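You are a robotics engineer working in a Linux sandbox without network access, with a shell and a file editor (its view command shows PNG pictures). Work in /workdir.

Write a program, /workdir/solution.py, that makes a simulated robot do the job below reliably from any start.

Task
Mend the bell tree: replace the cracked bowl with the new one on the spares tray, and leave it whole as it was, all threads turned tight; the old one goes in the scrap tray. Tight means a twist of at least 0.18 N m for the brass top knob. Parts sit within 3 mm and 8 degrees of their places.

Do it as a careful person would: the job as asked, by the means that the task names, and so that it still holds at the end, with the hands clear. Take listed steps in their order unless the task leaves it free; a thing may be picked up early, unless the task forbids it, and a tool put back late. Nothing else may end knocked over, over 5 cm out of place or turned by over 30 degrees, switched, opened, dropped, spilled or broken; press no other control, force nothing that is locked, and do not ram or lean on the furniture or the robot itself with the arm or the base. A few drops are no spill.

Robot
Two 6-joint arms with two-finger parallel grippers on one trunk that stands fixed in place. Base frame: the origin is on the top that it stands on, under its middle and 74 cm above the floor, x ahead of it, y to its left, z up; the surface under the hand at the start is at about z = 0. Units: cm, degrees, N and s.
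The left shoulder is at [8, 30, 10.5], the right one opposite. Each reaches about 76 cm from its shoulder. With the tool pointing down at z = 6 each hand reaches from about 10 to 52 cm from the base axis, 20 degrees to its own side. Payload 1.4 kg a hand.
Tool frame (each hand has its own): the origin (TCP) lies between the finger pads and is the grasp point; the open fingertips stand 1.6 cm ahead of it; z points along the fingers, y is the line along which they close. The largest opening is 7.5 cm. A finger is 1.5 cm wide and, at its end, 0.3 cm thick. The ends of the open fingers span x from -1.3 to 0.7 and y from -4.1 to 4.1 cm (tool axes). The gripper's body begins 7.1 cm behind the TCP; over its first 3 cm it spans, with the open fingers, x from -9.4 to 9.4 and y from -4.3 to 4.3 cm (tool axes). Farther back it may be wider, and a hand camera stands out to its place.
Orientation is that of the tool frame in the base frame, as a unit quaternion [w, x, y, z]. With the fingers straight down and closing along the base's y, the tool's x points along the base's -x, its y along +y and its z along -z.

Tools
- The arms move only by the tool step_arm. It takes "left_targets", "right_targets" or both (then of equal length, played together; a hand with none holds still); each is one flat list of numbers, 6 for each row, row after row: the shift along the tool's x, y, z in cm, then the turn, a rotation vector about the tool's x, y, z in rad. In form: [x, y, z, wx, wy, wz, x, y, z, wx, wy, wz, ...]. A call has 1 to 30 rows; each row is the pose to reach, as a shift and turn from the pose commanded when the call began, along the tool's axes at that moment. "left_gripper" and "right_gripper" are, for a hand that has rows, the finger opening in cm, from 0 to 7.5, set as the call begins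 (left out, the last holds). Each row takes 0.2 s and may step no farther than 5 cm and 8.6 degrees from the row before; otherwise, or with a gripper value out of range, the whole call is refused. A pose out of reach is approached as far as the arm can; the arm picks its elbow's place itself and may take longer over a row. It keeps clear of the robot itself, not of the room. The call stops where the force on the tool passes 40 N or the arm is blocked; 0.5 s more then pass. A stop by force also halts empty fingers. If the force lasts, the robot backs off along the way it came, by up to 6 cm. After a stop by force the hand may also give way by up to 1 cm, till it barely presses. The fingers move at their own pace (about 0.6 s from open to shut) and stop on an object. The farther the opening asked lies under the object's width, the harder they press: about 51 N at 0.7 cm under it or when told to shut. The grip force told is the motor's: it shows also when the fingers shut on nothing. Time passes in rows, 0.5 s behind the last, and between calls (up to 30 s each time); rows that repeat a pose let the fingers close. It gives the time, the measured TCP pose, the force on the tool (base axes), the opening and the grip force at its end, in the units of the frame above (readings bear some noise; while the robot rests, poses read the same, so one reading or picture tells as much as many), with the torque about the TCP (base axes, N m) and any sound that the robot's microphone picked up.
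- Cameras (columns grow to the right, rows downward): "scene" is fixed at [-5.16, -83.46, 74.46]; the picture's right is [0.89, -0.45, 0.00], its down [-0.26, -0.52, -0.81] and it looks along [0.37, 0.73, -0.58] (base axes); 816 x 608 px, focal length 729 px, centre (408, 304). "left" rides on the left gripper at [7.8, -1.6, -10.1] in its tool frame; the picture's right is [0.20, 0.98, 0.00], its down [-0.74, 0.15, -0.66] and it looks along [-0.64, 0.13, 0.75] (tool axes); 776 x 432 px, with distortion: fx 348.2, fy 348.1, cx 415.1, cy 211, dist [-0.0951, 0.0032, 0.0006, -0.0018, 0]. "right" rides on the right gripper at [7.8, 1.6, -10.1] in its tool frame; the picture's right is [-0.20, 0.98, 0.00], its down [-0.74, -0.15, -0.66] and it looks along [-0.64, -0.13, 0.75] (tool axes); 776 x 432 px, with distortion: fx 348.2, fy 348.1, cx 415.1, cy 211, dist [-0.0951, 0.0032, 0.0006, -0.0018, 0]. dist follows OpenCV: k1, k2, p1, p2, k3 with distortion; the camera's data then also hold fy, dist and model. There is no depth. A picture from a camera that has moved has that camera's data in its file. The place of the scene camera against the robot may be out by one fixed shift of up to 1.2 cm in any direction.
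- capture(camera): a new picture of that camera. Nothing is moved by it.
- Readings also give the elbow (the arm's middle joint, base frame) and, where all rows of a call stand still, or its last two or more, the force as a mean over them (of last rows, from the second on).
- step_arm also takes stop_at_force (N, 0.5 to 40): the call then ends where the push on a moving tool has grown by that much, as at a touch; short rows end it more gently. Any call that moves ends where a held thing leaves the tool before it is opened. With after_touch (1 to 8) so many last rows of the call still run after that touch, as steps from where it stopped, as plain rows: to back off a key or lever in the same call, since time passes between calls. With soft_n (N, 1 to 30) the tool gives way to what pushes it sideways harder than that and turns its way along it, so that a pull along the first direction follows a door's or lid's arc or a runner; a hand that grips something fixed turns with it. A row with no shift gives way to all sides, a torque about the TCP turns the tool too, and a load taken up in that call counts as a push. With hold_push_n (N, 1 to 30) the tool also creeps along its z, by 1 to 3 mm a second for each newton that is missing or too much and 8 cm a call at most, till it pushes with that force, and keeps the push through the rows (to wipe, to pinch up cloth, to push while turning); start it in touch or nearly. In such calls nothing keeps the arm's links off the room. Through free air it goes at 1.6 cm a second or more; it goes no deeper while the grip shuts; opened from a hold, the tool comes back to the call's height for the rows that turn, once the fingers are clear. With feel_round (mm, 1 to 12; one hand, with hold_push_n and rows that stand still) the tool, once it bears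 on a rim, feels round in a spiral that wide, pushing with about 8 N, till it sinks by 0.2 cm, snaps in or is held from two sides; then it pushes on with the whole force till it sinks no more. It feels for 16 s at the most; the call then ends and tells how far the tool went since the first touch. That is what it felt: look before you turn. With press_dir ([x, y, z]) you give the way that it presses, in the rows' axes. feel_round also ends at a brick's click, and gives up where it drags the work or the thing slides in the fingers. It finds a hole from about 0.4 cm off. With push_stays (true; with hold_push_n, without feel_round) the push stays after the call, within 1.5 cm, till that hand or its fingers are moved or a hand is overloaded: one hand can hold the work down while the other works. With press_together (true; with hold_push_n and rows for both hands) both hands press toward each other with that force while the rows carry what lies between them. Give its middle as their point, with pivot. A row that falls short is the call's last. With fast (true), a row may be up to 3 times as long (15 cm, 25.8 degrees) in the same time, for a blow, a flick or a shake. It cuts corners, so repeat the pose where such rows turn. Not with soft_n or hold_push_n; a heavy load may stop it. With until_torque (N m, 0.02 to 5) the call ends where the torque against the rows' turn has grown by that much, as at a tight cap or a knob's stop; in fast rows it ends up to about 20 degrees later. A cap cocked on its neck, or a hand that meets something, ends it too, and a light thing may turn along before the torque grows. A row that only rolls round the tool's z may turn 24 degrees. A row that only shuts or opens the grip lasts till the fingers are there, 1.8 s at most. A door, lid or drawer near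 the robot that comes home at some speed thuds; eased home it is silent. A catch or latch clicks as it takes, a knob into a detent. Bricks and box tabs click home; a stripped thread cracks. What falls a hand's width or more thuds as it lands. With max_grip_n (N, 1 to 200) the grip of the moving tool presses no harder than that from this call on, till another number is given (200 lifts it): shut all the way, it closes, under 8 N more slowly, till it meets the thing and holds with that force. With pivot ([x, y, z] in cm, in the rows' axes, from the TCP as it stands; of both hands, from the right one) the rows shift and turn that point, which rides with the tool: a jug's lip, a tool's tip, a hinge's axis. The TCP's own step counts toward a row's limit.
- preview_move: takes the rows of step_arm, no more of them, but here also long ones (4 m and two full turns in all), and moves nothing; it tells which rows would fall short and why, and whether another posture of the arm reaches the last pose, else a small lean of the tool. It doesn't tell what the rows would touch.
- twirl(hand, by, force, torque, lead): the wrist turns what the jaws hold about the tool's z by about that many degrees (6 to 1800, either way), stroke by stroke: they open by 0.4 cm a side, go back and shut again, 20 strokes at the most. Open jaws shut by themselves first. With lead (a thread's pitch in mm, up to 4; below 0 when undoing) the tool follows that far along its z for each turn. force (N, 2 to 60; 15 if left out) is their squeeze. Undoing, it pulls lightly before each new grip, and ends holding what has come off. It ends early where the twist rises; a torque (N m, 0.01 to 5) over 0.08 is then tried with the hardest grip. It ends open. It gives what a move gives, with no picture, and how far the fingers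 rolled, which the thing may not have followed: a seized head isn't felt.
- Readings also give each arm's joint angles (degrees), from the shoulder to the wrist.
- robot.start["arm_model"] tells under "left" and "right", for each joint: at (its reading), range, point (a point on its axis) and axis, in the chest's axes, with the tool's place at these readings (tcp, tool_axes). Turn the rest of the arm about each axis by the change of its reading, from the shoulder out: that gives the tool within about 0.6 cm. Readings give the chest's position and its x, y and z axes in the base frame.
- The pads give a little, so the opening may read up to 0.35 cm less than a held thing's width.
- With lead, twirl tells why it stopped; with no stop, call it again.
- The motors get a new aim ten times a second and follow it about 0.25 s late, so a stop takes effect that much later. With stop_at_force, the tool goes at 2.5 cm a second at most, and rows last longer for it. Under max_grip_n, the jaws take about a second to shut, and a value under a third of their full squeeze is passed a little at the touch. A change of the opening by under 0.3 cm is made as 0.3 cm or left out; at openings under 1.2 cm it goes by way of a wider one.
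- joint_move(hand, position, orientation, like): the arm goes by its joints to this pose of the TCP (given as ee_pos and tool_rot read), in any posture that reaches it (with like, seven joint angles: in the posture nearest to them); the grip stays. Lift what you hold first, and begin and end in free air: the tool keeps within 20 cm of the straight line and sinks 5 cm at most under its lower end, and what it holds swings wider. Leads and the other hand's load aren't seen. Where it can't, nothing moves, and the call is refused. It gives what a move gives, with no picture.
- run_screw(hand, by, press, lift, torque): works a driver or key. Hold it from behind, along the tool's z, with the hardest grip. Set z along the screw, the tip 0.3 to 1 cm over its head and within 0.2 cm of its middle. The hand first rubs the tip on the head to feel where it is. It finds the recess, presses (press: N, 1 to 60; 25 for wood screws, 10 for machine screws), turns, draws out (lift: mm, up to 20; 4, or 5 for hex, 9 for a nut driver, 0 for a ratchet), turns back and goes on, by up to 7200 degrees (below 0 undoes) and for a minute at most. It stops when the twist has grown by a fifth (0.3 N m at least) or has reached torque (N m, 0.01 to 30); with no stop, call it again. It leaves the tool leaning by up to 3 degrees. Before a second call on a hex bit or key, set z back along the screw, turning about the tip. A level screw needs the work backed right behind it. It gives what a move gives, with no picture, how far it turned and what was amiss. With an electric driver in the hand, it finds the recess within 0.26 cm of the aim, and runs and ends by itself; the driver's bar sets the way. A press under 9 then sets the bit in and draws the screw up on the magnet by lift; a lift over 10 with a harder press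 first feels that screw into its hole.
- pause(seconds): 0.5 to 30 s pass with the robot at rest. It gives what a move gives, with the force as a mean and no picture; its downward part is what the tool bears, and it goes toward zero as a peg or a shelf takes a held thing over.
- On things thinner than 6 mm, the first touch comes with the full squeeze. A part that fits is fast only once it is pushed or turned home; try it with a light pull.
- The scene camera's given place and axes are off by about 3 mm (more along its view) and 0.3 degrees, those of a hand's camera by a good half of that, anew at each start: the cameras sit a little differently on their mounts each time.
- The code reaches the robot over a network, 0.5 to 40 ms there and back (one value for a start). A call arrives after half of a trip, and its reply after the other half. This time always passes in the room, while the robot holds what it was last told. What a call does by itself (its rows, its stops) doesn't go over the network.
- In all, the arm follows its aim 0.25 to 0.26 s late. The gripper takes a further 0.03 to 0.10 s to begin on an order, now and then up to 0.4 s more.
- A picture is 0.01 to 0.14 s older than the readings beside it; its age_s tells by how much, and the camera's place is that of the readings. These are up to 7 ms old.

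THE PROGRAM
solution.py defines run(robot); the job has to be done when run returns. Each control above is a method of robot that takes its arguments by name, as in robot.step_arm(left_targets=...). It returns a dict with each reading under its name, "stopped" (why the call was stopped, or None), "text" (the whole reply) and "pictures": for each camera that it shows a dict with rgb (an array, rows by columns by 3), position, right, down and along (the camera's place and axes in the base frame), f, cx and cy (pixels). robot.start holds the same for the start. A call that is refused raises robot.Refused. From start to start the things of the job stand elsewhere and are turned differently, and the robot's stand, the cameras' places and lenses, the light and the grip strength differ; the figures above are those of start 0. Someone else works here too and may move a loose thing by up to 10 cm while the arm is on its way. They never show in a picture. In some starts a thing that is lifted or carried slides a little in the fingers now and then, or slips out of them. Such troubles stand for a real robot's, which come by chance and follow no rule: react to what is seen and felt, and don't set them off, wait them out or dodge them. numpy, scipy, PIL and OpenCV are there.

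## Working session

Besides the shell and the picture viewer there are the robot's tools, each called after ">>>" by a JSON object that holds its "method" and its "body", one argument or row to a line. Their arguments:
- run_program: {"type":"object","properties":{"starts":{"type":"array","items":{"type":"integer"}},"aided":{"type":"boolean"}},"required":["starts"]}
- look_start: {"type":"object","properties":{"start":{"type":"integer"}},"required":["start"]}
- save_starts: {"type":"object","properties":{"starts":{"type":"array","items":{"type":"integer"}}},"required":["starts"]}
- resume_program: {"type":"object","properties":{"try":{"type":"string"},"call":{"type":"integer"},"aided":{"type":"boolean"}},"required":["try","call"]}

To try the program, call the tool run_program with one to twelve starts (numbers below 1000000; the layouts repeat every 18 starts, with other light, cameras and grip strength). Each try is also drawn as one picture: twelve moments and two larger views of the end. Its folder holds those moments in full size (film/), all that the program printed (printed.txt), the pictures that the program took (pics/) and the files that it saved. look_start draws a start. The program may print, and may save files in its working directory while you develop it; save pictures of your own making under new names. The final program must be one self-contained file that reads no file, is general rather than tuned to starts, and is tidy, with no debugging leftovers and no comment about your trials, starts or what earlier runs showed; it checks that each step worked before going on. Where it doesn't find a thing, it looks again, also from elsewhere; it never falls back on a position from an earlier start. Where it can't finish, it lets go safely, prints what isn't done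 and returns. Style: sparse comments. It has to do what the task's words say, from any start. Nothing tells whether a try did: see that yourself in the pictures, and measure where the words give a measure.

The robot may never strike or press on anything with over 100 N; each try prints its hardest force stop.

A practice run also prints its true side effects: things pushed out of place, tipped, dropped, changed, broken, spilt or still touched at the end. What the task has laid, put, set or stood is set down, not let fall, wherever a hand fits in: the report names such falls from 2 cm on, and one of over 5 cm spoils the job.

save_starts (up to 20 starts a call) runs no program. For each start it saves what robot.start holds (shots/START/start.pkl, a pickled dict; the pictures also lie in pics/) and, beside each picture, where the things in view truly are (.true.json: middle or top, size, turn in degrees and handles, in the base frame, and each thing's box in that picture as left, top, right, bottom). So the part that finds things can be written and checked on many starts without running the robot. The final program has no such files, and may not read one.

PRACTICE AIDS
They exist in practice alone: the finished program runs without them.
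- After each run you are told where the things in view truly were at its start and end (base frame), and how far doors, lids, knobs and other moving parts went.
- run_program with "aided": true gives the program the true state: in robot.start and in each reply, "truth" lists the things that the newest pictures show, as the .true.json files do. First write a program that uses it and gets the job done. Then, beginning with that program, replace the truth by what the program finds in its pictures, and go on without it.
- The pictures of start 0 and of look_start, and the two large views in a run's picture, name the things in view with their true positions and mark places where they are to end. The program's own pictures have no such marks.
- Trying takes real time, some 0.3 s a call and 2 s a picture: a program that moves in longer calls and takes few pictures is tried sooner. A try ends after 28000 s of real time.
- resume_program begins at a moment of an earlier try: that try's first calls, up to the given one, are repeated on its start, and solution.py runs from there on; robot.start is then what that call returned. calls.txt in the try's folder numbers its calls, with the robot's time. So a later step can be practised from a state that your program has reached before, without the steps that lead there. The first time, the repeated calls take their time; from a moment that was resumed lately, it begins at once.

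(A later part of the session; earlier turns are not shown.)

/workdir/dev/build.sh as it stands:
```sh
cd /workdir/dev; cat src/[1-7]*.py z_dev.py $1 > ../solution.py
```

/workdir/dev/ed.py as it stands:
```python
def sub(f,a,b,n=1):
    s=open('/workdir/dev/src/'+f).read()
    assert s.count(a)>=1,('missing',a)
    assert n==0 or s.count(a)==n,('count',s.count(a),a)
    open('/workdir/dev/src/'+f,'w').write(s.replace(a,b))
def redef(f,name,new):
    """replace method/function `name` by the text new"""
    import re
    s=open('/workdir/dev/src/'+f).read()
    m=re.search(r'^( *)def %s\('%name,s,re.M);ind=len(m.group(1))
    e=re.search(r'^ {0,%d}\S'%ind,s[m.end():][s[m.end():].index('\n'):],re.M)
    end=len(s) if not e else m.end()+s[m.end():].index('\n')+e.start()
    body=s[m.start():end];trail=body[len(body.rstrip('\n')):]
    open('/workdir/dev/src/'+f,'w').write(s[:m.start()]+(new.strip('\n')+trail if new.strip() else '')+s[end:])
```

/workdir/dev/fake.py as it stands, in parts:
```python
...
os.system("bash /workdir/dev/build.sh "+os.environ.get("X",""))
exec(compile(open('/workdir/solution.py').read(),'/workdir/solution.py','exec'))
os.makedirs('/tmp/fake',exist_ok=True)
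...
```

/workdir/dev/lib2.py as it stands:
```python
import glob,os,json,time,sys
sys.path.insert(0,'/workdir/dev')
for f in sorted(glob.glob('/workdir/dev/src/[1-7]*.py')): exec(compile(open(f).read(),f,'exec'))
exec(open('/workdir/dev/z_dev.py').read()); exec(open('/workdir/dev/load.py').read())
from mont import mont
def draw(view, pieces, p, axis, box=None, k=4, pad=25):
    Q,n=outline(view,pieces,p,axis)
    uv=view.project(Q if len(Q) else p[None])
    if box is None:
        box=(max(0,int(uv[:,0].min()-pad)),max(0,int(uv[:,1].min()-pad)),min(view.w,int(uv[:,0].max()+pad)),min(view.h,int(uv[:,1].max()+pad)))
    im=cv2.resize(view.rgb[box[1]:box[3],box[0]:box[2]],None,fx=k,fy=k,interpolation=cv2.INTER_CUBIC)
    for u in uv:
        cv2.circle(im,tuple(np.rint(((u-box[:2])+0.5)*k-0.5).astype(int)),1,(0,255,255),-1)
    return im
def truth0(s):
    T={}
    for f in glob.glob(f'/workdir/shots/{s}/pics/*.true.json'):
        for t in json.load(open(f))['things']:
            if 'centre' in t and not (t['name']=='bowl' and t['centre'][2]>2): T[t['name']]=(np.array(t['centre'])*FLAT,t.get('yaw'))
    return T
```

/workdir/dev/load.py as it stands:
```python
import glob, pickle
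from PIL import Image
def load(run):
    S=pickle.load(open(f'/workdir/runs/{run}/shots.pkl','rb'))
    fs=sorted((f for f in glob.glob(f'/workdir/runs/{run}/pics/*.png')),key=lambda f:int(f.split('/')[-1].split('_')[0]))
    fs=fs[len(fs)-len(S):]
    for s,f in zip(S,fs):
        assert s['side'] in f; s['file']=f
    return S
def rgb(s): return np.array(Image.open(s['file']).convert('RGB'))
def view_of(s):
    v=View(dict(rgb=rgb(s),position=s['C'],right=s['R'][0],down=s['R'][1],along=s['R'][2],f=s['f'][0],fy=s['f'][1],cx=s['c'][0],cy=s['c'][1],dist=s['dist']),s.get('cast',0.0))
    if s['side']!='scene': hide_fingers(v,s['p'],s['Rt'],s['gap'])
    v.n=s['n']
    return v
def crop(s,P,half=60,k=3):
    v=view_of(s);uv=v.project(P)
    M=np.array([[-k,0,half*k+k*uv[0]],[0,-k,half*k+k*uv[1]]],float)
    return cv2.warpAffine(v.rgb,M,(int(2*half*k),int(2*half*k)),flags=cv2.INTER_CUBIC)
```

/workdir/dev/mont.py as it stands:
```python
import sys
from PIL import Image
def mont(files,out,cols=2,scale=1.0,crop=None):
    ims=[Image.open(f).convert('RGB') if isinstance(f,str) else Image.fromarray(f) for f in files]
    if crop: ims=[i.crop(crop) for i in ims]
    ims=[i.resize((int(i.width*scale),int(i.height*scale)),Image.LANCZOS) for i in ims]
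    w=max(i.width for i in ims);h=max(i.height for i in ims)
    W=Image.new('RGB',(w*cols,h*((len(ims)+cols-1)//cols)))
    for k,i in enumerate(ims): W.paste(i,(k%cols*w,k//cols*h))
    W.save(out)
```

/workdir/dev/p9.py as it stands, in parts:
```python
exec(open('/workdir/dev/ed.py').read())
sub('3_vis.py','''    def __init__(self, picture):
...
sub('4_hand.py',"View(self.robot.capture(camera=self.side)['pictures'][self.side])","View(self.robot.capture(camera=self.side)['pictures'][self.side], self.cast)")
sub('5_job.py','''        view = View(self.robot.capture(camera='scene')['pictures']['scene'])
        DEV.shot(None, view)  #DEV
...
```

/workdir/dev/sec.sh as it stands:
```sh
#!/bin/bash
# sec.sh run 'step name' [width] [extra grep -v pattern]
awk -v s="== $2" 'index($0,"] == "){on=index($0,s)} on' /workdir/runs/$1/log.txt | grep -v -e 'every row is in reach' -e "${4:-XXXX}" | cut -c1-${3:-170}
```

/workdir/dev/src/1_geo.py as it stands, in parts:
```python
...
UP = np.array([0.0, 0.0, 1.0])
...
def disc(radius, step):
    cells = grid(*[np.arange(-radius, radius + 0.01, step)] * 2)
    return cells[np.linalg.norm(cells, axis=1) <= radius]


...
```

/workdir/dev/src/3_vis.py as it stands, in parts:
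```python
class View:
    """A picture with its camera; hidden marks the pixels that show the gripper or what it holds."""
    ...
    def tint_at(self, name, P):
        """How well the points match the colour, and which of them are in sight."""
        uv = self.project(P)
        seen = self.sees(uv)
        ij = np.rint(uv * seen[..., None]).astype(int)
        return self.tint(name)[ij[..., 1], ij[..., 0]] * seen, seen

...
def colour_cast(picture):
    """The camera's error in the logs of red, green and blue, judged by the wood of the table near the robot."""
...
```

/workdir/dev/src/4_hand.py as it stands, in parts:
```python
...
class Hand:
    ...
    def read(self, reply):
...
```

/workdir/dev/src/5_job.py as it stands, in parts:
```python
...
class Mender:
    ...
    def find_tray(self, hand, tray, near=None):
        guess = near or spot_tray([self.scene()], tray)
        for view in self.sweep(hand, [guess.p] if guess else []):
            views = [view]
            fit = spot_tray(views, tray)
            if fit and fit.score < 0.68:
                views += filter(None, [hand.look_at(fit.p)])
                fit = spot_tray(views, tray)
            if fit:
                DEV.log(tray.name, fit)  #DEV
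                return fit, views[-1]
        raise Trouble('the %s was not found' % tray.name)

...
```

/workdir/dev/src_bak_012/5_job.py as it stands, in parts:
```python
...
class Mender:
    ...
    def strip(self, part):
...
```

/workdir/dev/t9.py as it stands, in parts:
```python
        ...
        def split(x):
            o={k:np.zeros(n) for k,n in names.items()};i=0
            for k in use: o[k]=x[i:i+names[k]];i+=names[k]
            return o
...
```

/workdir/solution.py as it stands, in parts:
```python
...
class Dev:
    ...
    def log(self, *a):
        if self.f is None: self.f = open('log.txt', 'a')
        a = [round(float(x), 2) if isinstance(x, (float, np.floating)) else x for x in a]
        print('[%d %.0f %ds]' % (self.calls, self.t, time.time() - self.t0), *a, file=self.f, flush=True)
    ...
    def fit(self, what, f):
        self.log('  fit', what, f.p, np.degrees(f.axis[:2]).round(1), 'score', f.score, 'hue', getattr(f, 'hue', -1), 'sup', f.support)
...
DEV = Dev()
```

```bash
cd /workdir/dev; ./sec.sh 020_start75 'putting on the new bowl' 190 | grep -v preview | sed -n 1,45p
```

```text
[253 316 1217s] == putting on the new bowl [('bell tr', 12.4, [18.4, 5.0, 10.1], -87.0, 0), ('wooden ', 1.5, [18.4, 5.0, 11.6], -87.0, 0), ('bowl', 4.8, [27.4, 31.0, 1.5], -139.0, 0), ('wood
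[256 319 1233s]     mv l [42.39 11.27  5.91] err [ 0.15 -0.05  0.37] [-0.2 -0.6  0.3] F [ 1.2 -0.9  3.4] Tz 0.02 gap 7.49 0.0
[257 319 1235s]   shot 54 left putting on the new bowl
[257 319 1235s]   fit the new bowl [44.5  12.69  0.21] [ 0.2 -0. ] score 0.25 hue 0.0 sup -5.7
[258 322 1300s]     mv r [ 32.99 -30.01  18.  ] err [-0.12 -0.05 -0.21] [-0.1  0.5 -0.3] F [-4.7  0.7 -5.7] Tz -0.07 gap 7.46 0.1
[260 324 1336s]     mv l [38.25 13.4  15.  ] err [-0.2   0.05  0.15] [ 0.  -0.1 -0.2] F [ 8.3 -4.3  4.7] Tz -0.01 gap 7.49 0.0
[261 324 1337s]   shot 55 left putting on the new bowl
[263 325 1339s]     mv l [46.21 13.94 15.  ] err [-0.24  0.02  0.16] [-0.1 -0.2  0. ] F [-10.8   3.3  -5.4] Tz -0.01 gap 7.49 0.1
[264 325 1340s]   shot 56 left putting on the new bowl
[266 327 1342s]     mv l [43.2  21.41 15.  ] err [ 0.06 -0.06 -0.18] [-0.  -0.3 -0.2] F [10.8 -1.8  3.9] Tz 0.02 gap 7.49 0.0
[267 327 1343s]   shot 57 left putting on the new bowl
[269 328 1345s]     mv l [35.19 20.98 15.  ] err [-0.08  0.15 -0.13] [-0.1  0.4  0.3] F [-3.7  0.9 -2.6] Tz -0.08 gap 7.49 0.0
[270 328 1346s]   shot 58 left putting on the new bowl
[272 331 1349s]     mv l [30.2  12.47 15.  ] err [0.02 0.02 0.11] [-0.2 -0.3  0.3] F [-1.8  1.5  0.5] Tz 0.0 gap 7.49 0.0
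[273 331 1349s]   shot 59 left putting on the new bowl
[275 334 1354s]     mv l [33.69  5.23 15.  ] err [-0.07 -0.03  0.22] [-0.3 -0.2  0.1] F [ 7.2 -5.2  5.5] Tz -0.06 gap 7.49 0.1
[276 334 1354s]   shot 60 left putting on the new bowl
[278 336 1358s]     mv l [41.63  6.17 15.  ] err [-0.22  0.02 -0.42] [ 0.3  0.4 -0.3] F [11.2 -6.7  4.8] Tz -0.03 gap 7.49 0.1
[279 336 1360s]   shot 61 left putting on the new bowl
[281 338 1362s]     mv l [38.25 13.4  15.  ] err [-0.15 -0.04  0.21] [-0.1 -0.  -0. ] F [ 8.7 -5.   4.9] Tz -0.05 gap 7.49 0.1
[282 338 1363s]   shot 62 left putting on the new bowl
[284 340 1365s]     mv l [46.21 13.94 15.  ] err [-0.13 -0.06  0.29] [ 0.1  0.  -0.2] F [-11.5   4.9  -6.3] Tz 0.05 gap 7.49 0.1
[285 340 1366s]   shot 63 left putting on the new bowl
[287 341 1368s]     mv l [43.2  21.41 15.  ] err [ 0.14 -0.1  -0.16] [-0.  -0.2 -0.2] F [ 5.5 -1.3  2.8] Tz -0.02 gap 7.49 0.0
[288 341 1369s]   shot 64 left putting on the new bowl
[290 343 1371s]     mv l [35.19 20.98 15.  ] err [-0.03  0.16 -0.22] [0.2 0.7 0.3] F [1.2 0.7 0.3] Tz -0.02 gap 7.49 0.0
[291 343 1372s]   shot 65 left putting on the new bowl
[293 345 1375s]     mv l [30.2  12.47 15.  ] err [-0.06 -0.04  0.15] [-0.5 -0.1  0.2] F [ 7.5 -4.2  4.5] Tz -0.05 gap 7.49 0.0
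[294 345 1376s]   shot 66 left putting on the new bowl
[296 348 1380s]     mv l [33.69  5.23 15.  ] err [-0.06  0.    0.3 ] [-0.2 -0.2  0. ] F [ 5.3 -4.7  4.7] Tz 0.0 gap 7.49 0.1
[297 348 1381s]   shot 67 left putting on the new bowl
[299 351 1385s]     mv l [41.63  6.17 15.  ] err [-0.16  0.13 -0.42] [0.4 0.7 0.1] F [11.3 -7.6  5.6] Tz 0.11 gap 7.49 0.1
[300 351 1386s]   shot 68 left putting on the new bowl
[302 354 1390s]     mv l [23.12 27.98 15.  ] err [ 0.17  0.06 -0.12] [ 0.2 -0.  -0.5] F [ 5.2 -1.3  3.7] Tz 0.05 gap 7.49 0.0
[303 354 1391s]   shot 69 left putting on the new bowl
[303 354 1391s] NOTE lead left [24.86 31.81  0.  ]
[305 356 1393s]     mv l [23.13 28.77 15.  ] err [ 0.17  0.03 -0.04] [ 0.2 -0.5 -0.4] F [2.4 0.1 2.1] Tz -0.08 gap 7.49 0.2
[306 356 1394s]   shot 70 left putting on the new bowl
[309 358 1397s]     mv l [23.68 30.39  5.31] err [-0.04  0.05  0.2 ] [-0.1 -0.  -0.1] F [-0.5 -1.1  3. ] Tz 0.0 gap 7.49 0.0
[310 358 1398s]   shot 71 left putting on the new bowl
[310 358 1398s] NOTE lies [ 0.01 -0.01  1.  ] [('bowl', 4.8, [27.4, 31.0, 1.5], -139.0, 0), ('bowl', 4.4, [38.3, 35.0, 0.9], -29.0, 0), ('bowl', 4.0, [46.2, 24.3, 0.9], -47.0, 0), ('cracked'
[313 359 1399s]     mv l [23.68 30.39  5.31] err [-0.05  0.05  0.2 ] [-0.1 -0.  -0.1] F [-0.1 -0.8 -0.2] Tz 0.04 gap 7.49 0.1
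[314 359 1400s]   shot 72 left putting on the new bowl
[314 359 1400s]   fit the new bowl [25.14 31.82  0.32] [ 0.3 -0.3] score 0.76 hue 1.0 sup 54.37
[315 360 1401s]     mv l [24.92 31.55  2.75] err [-0.02  0.08  0.1 ] [ 0.1 -0.1  0.3] F [-1.1 -0.6  2.2] Tz -0.01 gap 6.61 0.0
```

```bash
cd /workdir/dev; for r in ../runs/0{18,19,20}_*; do echo -n "${r##*/} "; grep -h -e '] spares tray' -e '] scrap tray' $r/log.txt | sed 's/.*\] \(s[a-z]*\) tray namespace(p=array(\[\(.*\)\]), yaw=\(.*\), score=\(.....\).*/\1 [\2] \4;/' | tr -s ' ' | tr '\n' ' '; echo; done; cat > t32.py <<'E'
exec(open('/workdir/dev/lib2.py').read())
R=[]
for s in range(81):
    st=pickle.load(open(f'/workdir/shots/{s}/start.pkl','rb'))
    T=truth0(s); pic=st['pictures']['left']; o=[]
    for cast in (0.0,colour_cast(pic)):
        v=View(pic,cast)
        c,seen=v.tint_at('green',T['blue t-shirt'][0]+disc(7,.3)+3*UP)
        o.append((c[seen]>.5).mean() if seen.any() else 0)
        if 'spares tray' in T:
            c,seen=v.tint_at('green',T['spares tray'][0]+disc(5,.3)+.6*UP)
            o.append((c[seen]>.5).mean() if seen.sum()>60 else np.nan)
        else: o.append(np.nan)
    R.append(o)
R=np.array(R); print(np.nanpercentile(R,[0,5,50,95,100],0).T); print(np.argsort(-R[:,0])[:5],np.argsort(-R[:,2])[:5])
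E
python3 t32.py
```

```text
018_start55 spares [23.5 , 21.64, -0. ] 1.276; scrap [ 22.39, -23.11, 0. ] 1.041; scrap [ 22.32, -23.45, 0. ] 0.840; 
018_start56 spares [27.87, 19.85, 0. ] 0.881; scrap [ 27.6 , -24.22, 0. ] 1.084; scrap [ 27.56, -24.23, 0. ] 0.864; 
018_start57 spares [22.27, 31.03, 0. ] 0.687; scrap [ 23.89, -12.15, -0. ] 1.021; scrap [ 23.74, -11.99, -0. ] 0.737; 
018_start58 spares [30.33, 32.26, 0. ] 0.849; scrap [ 27.5, -14.5, -0. ] 1.056; scrap [ 27.34, -14.42, -0. ] 0.850; 
018_start59 spares [31. , 30.58, -0. ] 0.752; scrap [ 28.97, -13.38, 0. ] 1.052; scrap [ 28.91, -13.34, 0. ] 0.858; 
018_start60 spares [25.14, 24.35, 0. ] 0.764; scrap [ 27.25, -17.35, 0. ] 1.054; scrap [ 27.49, -17.44, 0. ] 0.827; 
018_start61 spares [28.56, 30.72, 0. ] 0.842; scrap [ 28.51, -13.37, 0. ] 1.099; scrap [ 28.45, -13.34, 0. ] 0.885; 
018_start62 spares [31.19, 27.52, 0. ] 1.279; 
018_start63 spares [27.4 , 35.09, -0. ] 0.695; scrap [27.2 , -9.41, 0. ] 1.028; scrap [27.18, -9.44, 0. ] 0.867; 
018_start64 spares [26.48, 30.07, 0. ] 0.883; scrap [ 25.85, -13.2 , 0. ] 1.101; scrap [ 25.76, -13.2 , 0. ] 0.876; 
018_start65 spares [32.57, 30.43, 0. ] 0.848; scrap [ 27.75, -13.43, 0. ] 1.100; scrap [ 27.57, -13.42, 0. ] 0.909; 
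018_start66 spares [27.8 , 36.72, 0. ] 0.875; scrap [28.71, -9.87, -0. ] 1.441; scrap [28.76, -9.7 , -0. ] 0.853; 
019_start62 spares [31.35, 27.46, 0. ] 1.294; scrap [ 28.54, -14.22, 0. ] 1.069; scrap [ 28.34, -14.25, 0. ] 0.851; 
019_start67 spares [29.9 , 18.72, 0. ] 0.773; scrap [ 27.85, -22.54, 0. ] 1.060; scrap [ 27.93, -22.45, 0. ] 0.850; 
019_start68 spares [21.91, 36.5 , 0. ] 0.818; scrap [20.99, -8.5 , 0. ] 1.063; scrap [20.87, -8.5 , 0. ] 0.862; 
019_start69 spares [34.15, 31.29, 0. ] 0.767; scrap [ 26.54, -13.84, -0. ] 1.081; scrap [ 26.57, -13.63, -0. ] 0.846; 
019_start70 spares [21.11, 21.15, 0. ] 1.122; scrap [ 25.03, -22.43, 0. ] 1.105; scrap [ 25.09, -22.43, 0. ] 0.889; 
019_start71 spares [24.19, 28.77, 0. ] 0.871; scrap [ 29.39, -11.86, 0. ] 1.072; scrap [ 29.27, -11.66, 0. ] 0.851; 
019_start72 spares [24.55, 25.62, 0. ] 0.805; scrap [ 29.15, -18.86, 0. ] 0.991; scrap [ 28.96, -18.74, 0. ] 0.815; 
019_start73 spares [23.26, 21.76, -0. ] 1.278; scrap [ 21.82, -23.87, 0. ] 0.869; scrap [ 21.8 , -23.58, 0. ] 0.812; 
019_start77 spares [30.36, 31.01, -0. ] 0.869; scrap [ 28.55, -13.74, 0. ] 1.053; scrap [ 28.57, -13.63, 0. ] 0.832; 
019_start81 spares [27.6 , 35.05, -0. ] 0.700; scrap [ 27.61, -10.11, 0. ] 0.708; scrap [27.18, -9.44, 0. ] 0.840; 
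019_start88 spares [20.97, 21.4 , 0. ] 1.110; scrap [ 25.46, -22.58, 0. ] 1.105; scrap [ 25.15, -22.23, 0. ] 0.861; 
019_start95 spares [31.02, 30.55, -0. ] 0.764; scrap [ 28.79, -13.38, 0. ] 1.031; scrap [ 28.78, -13.22, 0. ] 0.860; 
020_start69 spares [33.88, 31.4 , 0. ] 0.762; scrap [ 26.77, -13.51, -0. ] 1.076; scrap [ 26.7, -13.5, -0. ] 0.832; 
020_start70 spares [20.69, 21.28, 0. ] 1.081; scrap [ 25.13, -22.34, 0. ] 1.103; scrap [ 25.18, -22.2 , 0. ] 0.889; 
020_start74 spares [27.57, 19.69, 0. ] 1.417; scrap [ 27.55, -24.48, -0. ] 1.092; scrap [ 27.51, -24.11, -0. ] 0.852; 
020_start75 spares [44.03, 10.42, 0. ] 0.444; scrap [ 23.61, -11.98, 0. ] 1.580; scrap [ 23.44, -11.79, 0. ] 0.891; 
020_start76 spares [30.39, 32.2 , 0. ] 0.883; scrap [ 27.66, -14.5 , -0. ] 1.091; scrap [ 27.7 , -14.53, -0. ] 0.869; 
020_start78 spares [25.1 , 24.26, 0. ] 0.889; scrap [ 27.34, -17.23, 0. ] 1.072; 
020_start79 spares [28.69, 30.71, 0. ] 0.885; scrap [ 28.73, -13.24, 0. ] 1.067; scrap [ 28.55, -13.39, 0. ] 0.863; 
020_start80 spares [31.32, 27.5 , 0. ] 1.285; scrap [ 28.52, -14.23, 0. ] 1.068; scrap [ 28.61, -14.08, 0. ] 0.837; 
020_start82 spares [26.45, 29.94, -0. ] 0.924; scrap [ 25.69, -14.38, 0. ] 0.708; scrap [ 25.75, -13.31, 0. ] 0.794; 
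020_start83 spares [32.79, 30.48, 0. ] 0.840; scrap [ 27.7 , -13.42, 0. ] 1.598; scrap [ 27.75, -13.31, 0. ] 0.855; 
020_start84 spares [27.96, 36.75, -0. ] 1.441; scrap [28.93, -9.81, -0. ] 1.036; scrap [28.86, -9.81, -0. ] 0.870; 
020_start85 spares [29.7 , 18.59, 0. ] 0.708; scrap [ 27.54, -22.37, 0. ] 1.087; scrap [ 27.42, -22.61, 0. ] 0.870; 
[[0.   0.   0.   0.01 0.95]
 [0.61 0.62 0.69 0.86 0.89]
 [0.   0.   0.   0.01 0.01]
 [0.62 0.62 0.68 0.86 0.89]]
[65 75 64 27 45] [45 29 50 33 69]
```

```bash
cd /workdir/dev; cat > p10.py <<'E'
exec(open('/workdir/dev/ed.py').read())
sub('5_job.py','''            if fit:
                DEV.log(tray.name, fit)  #DEV''','''            if fit and fit.score > 0.55:
                DEV.log(tray.name, fit)  #DEV''')
E
python3 p10.py; cat > final.py <<'E'
import glob,re
out=[]
for f in sorted(glob.glob('/workdir/dev/src/[1-7]*.py')):
    L=[]
    for l in open(f).read().split('\n'):
        if l.rstrip().endswith('#DEV'): continue
        L.append(l.replace('#FINAL ',''))
    out.append('\n'.join(L).strip('\n'))
open('/workdir/solution.py','w').write('\n\n\n'.join(out)+'\n')
E
python3 final.py; cp ../solution.py /tmp/final.py; python3 -m pyflakes /tmp/final.py 2>&1 | head; python3 -c "
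import ast;ast.parse(open('/tmp/final.py').read())"; grep -n -i -e DEV -e traceback /tmp/final.py; wc /tmp/final.py; awk 'length>130' /tmp/final.py | wc -l; bash build.sh; ls STOP 2>/dev/null
```

```text
python3.13: No module named pyflakes
 1465  8928 69445 /tmp/final.py
4
```

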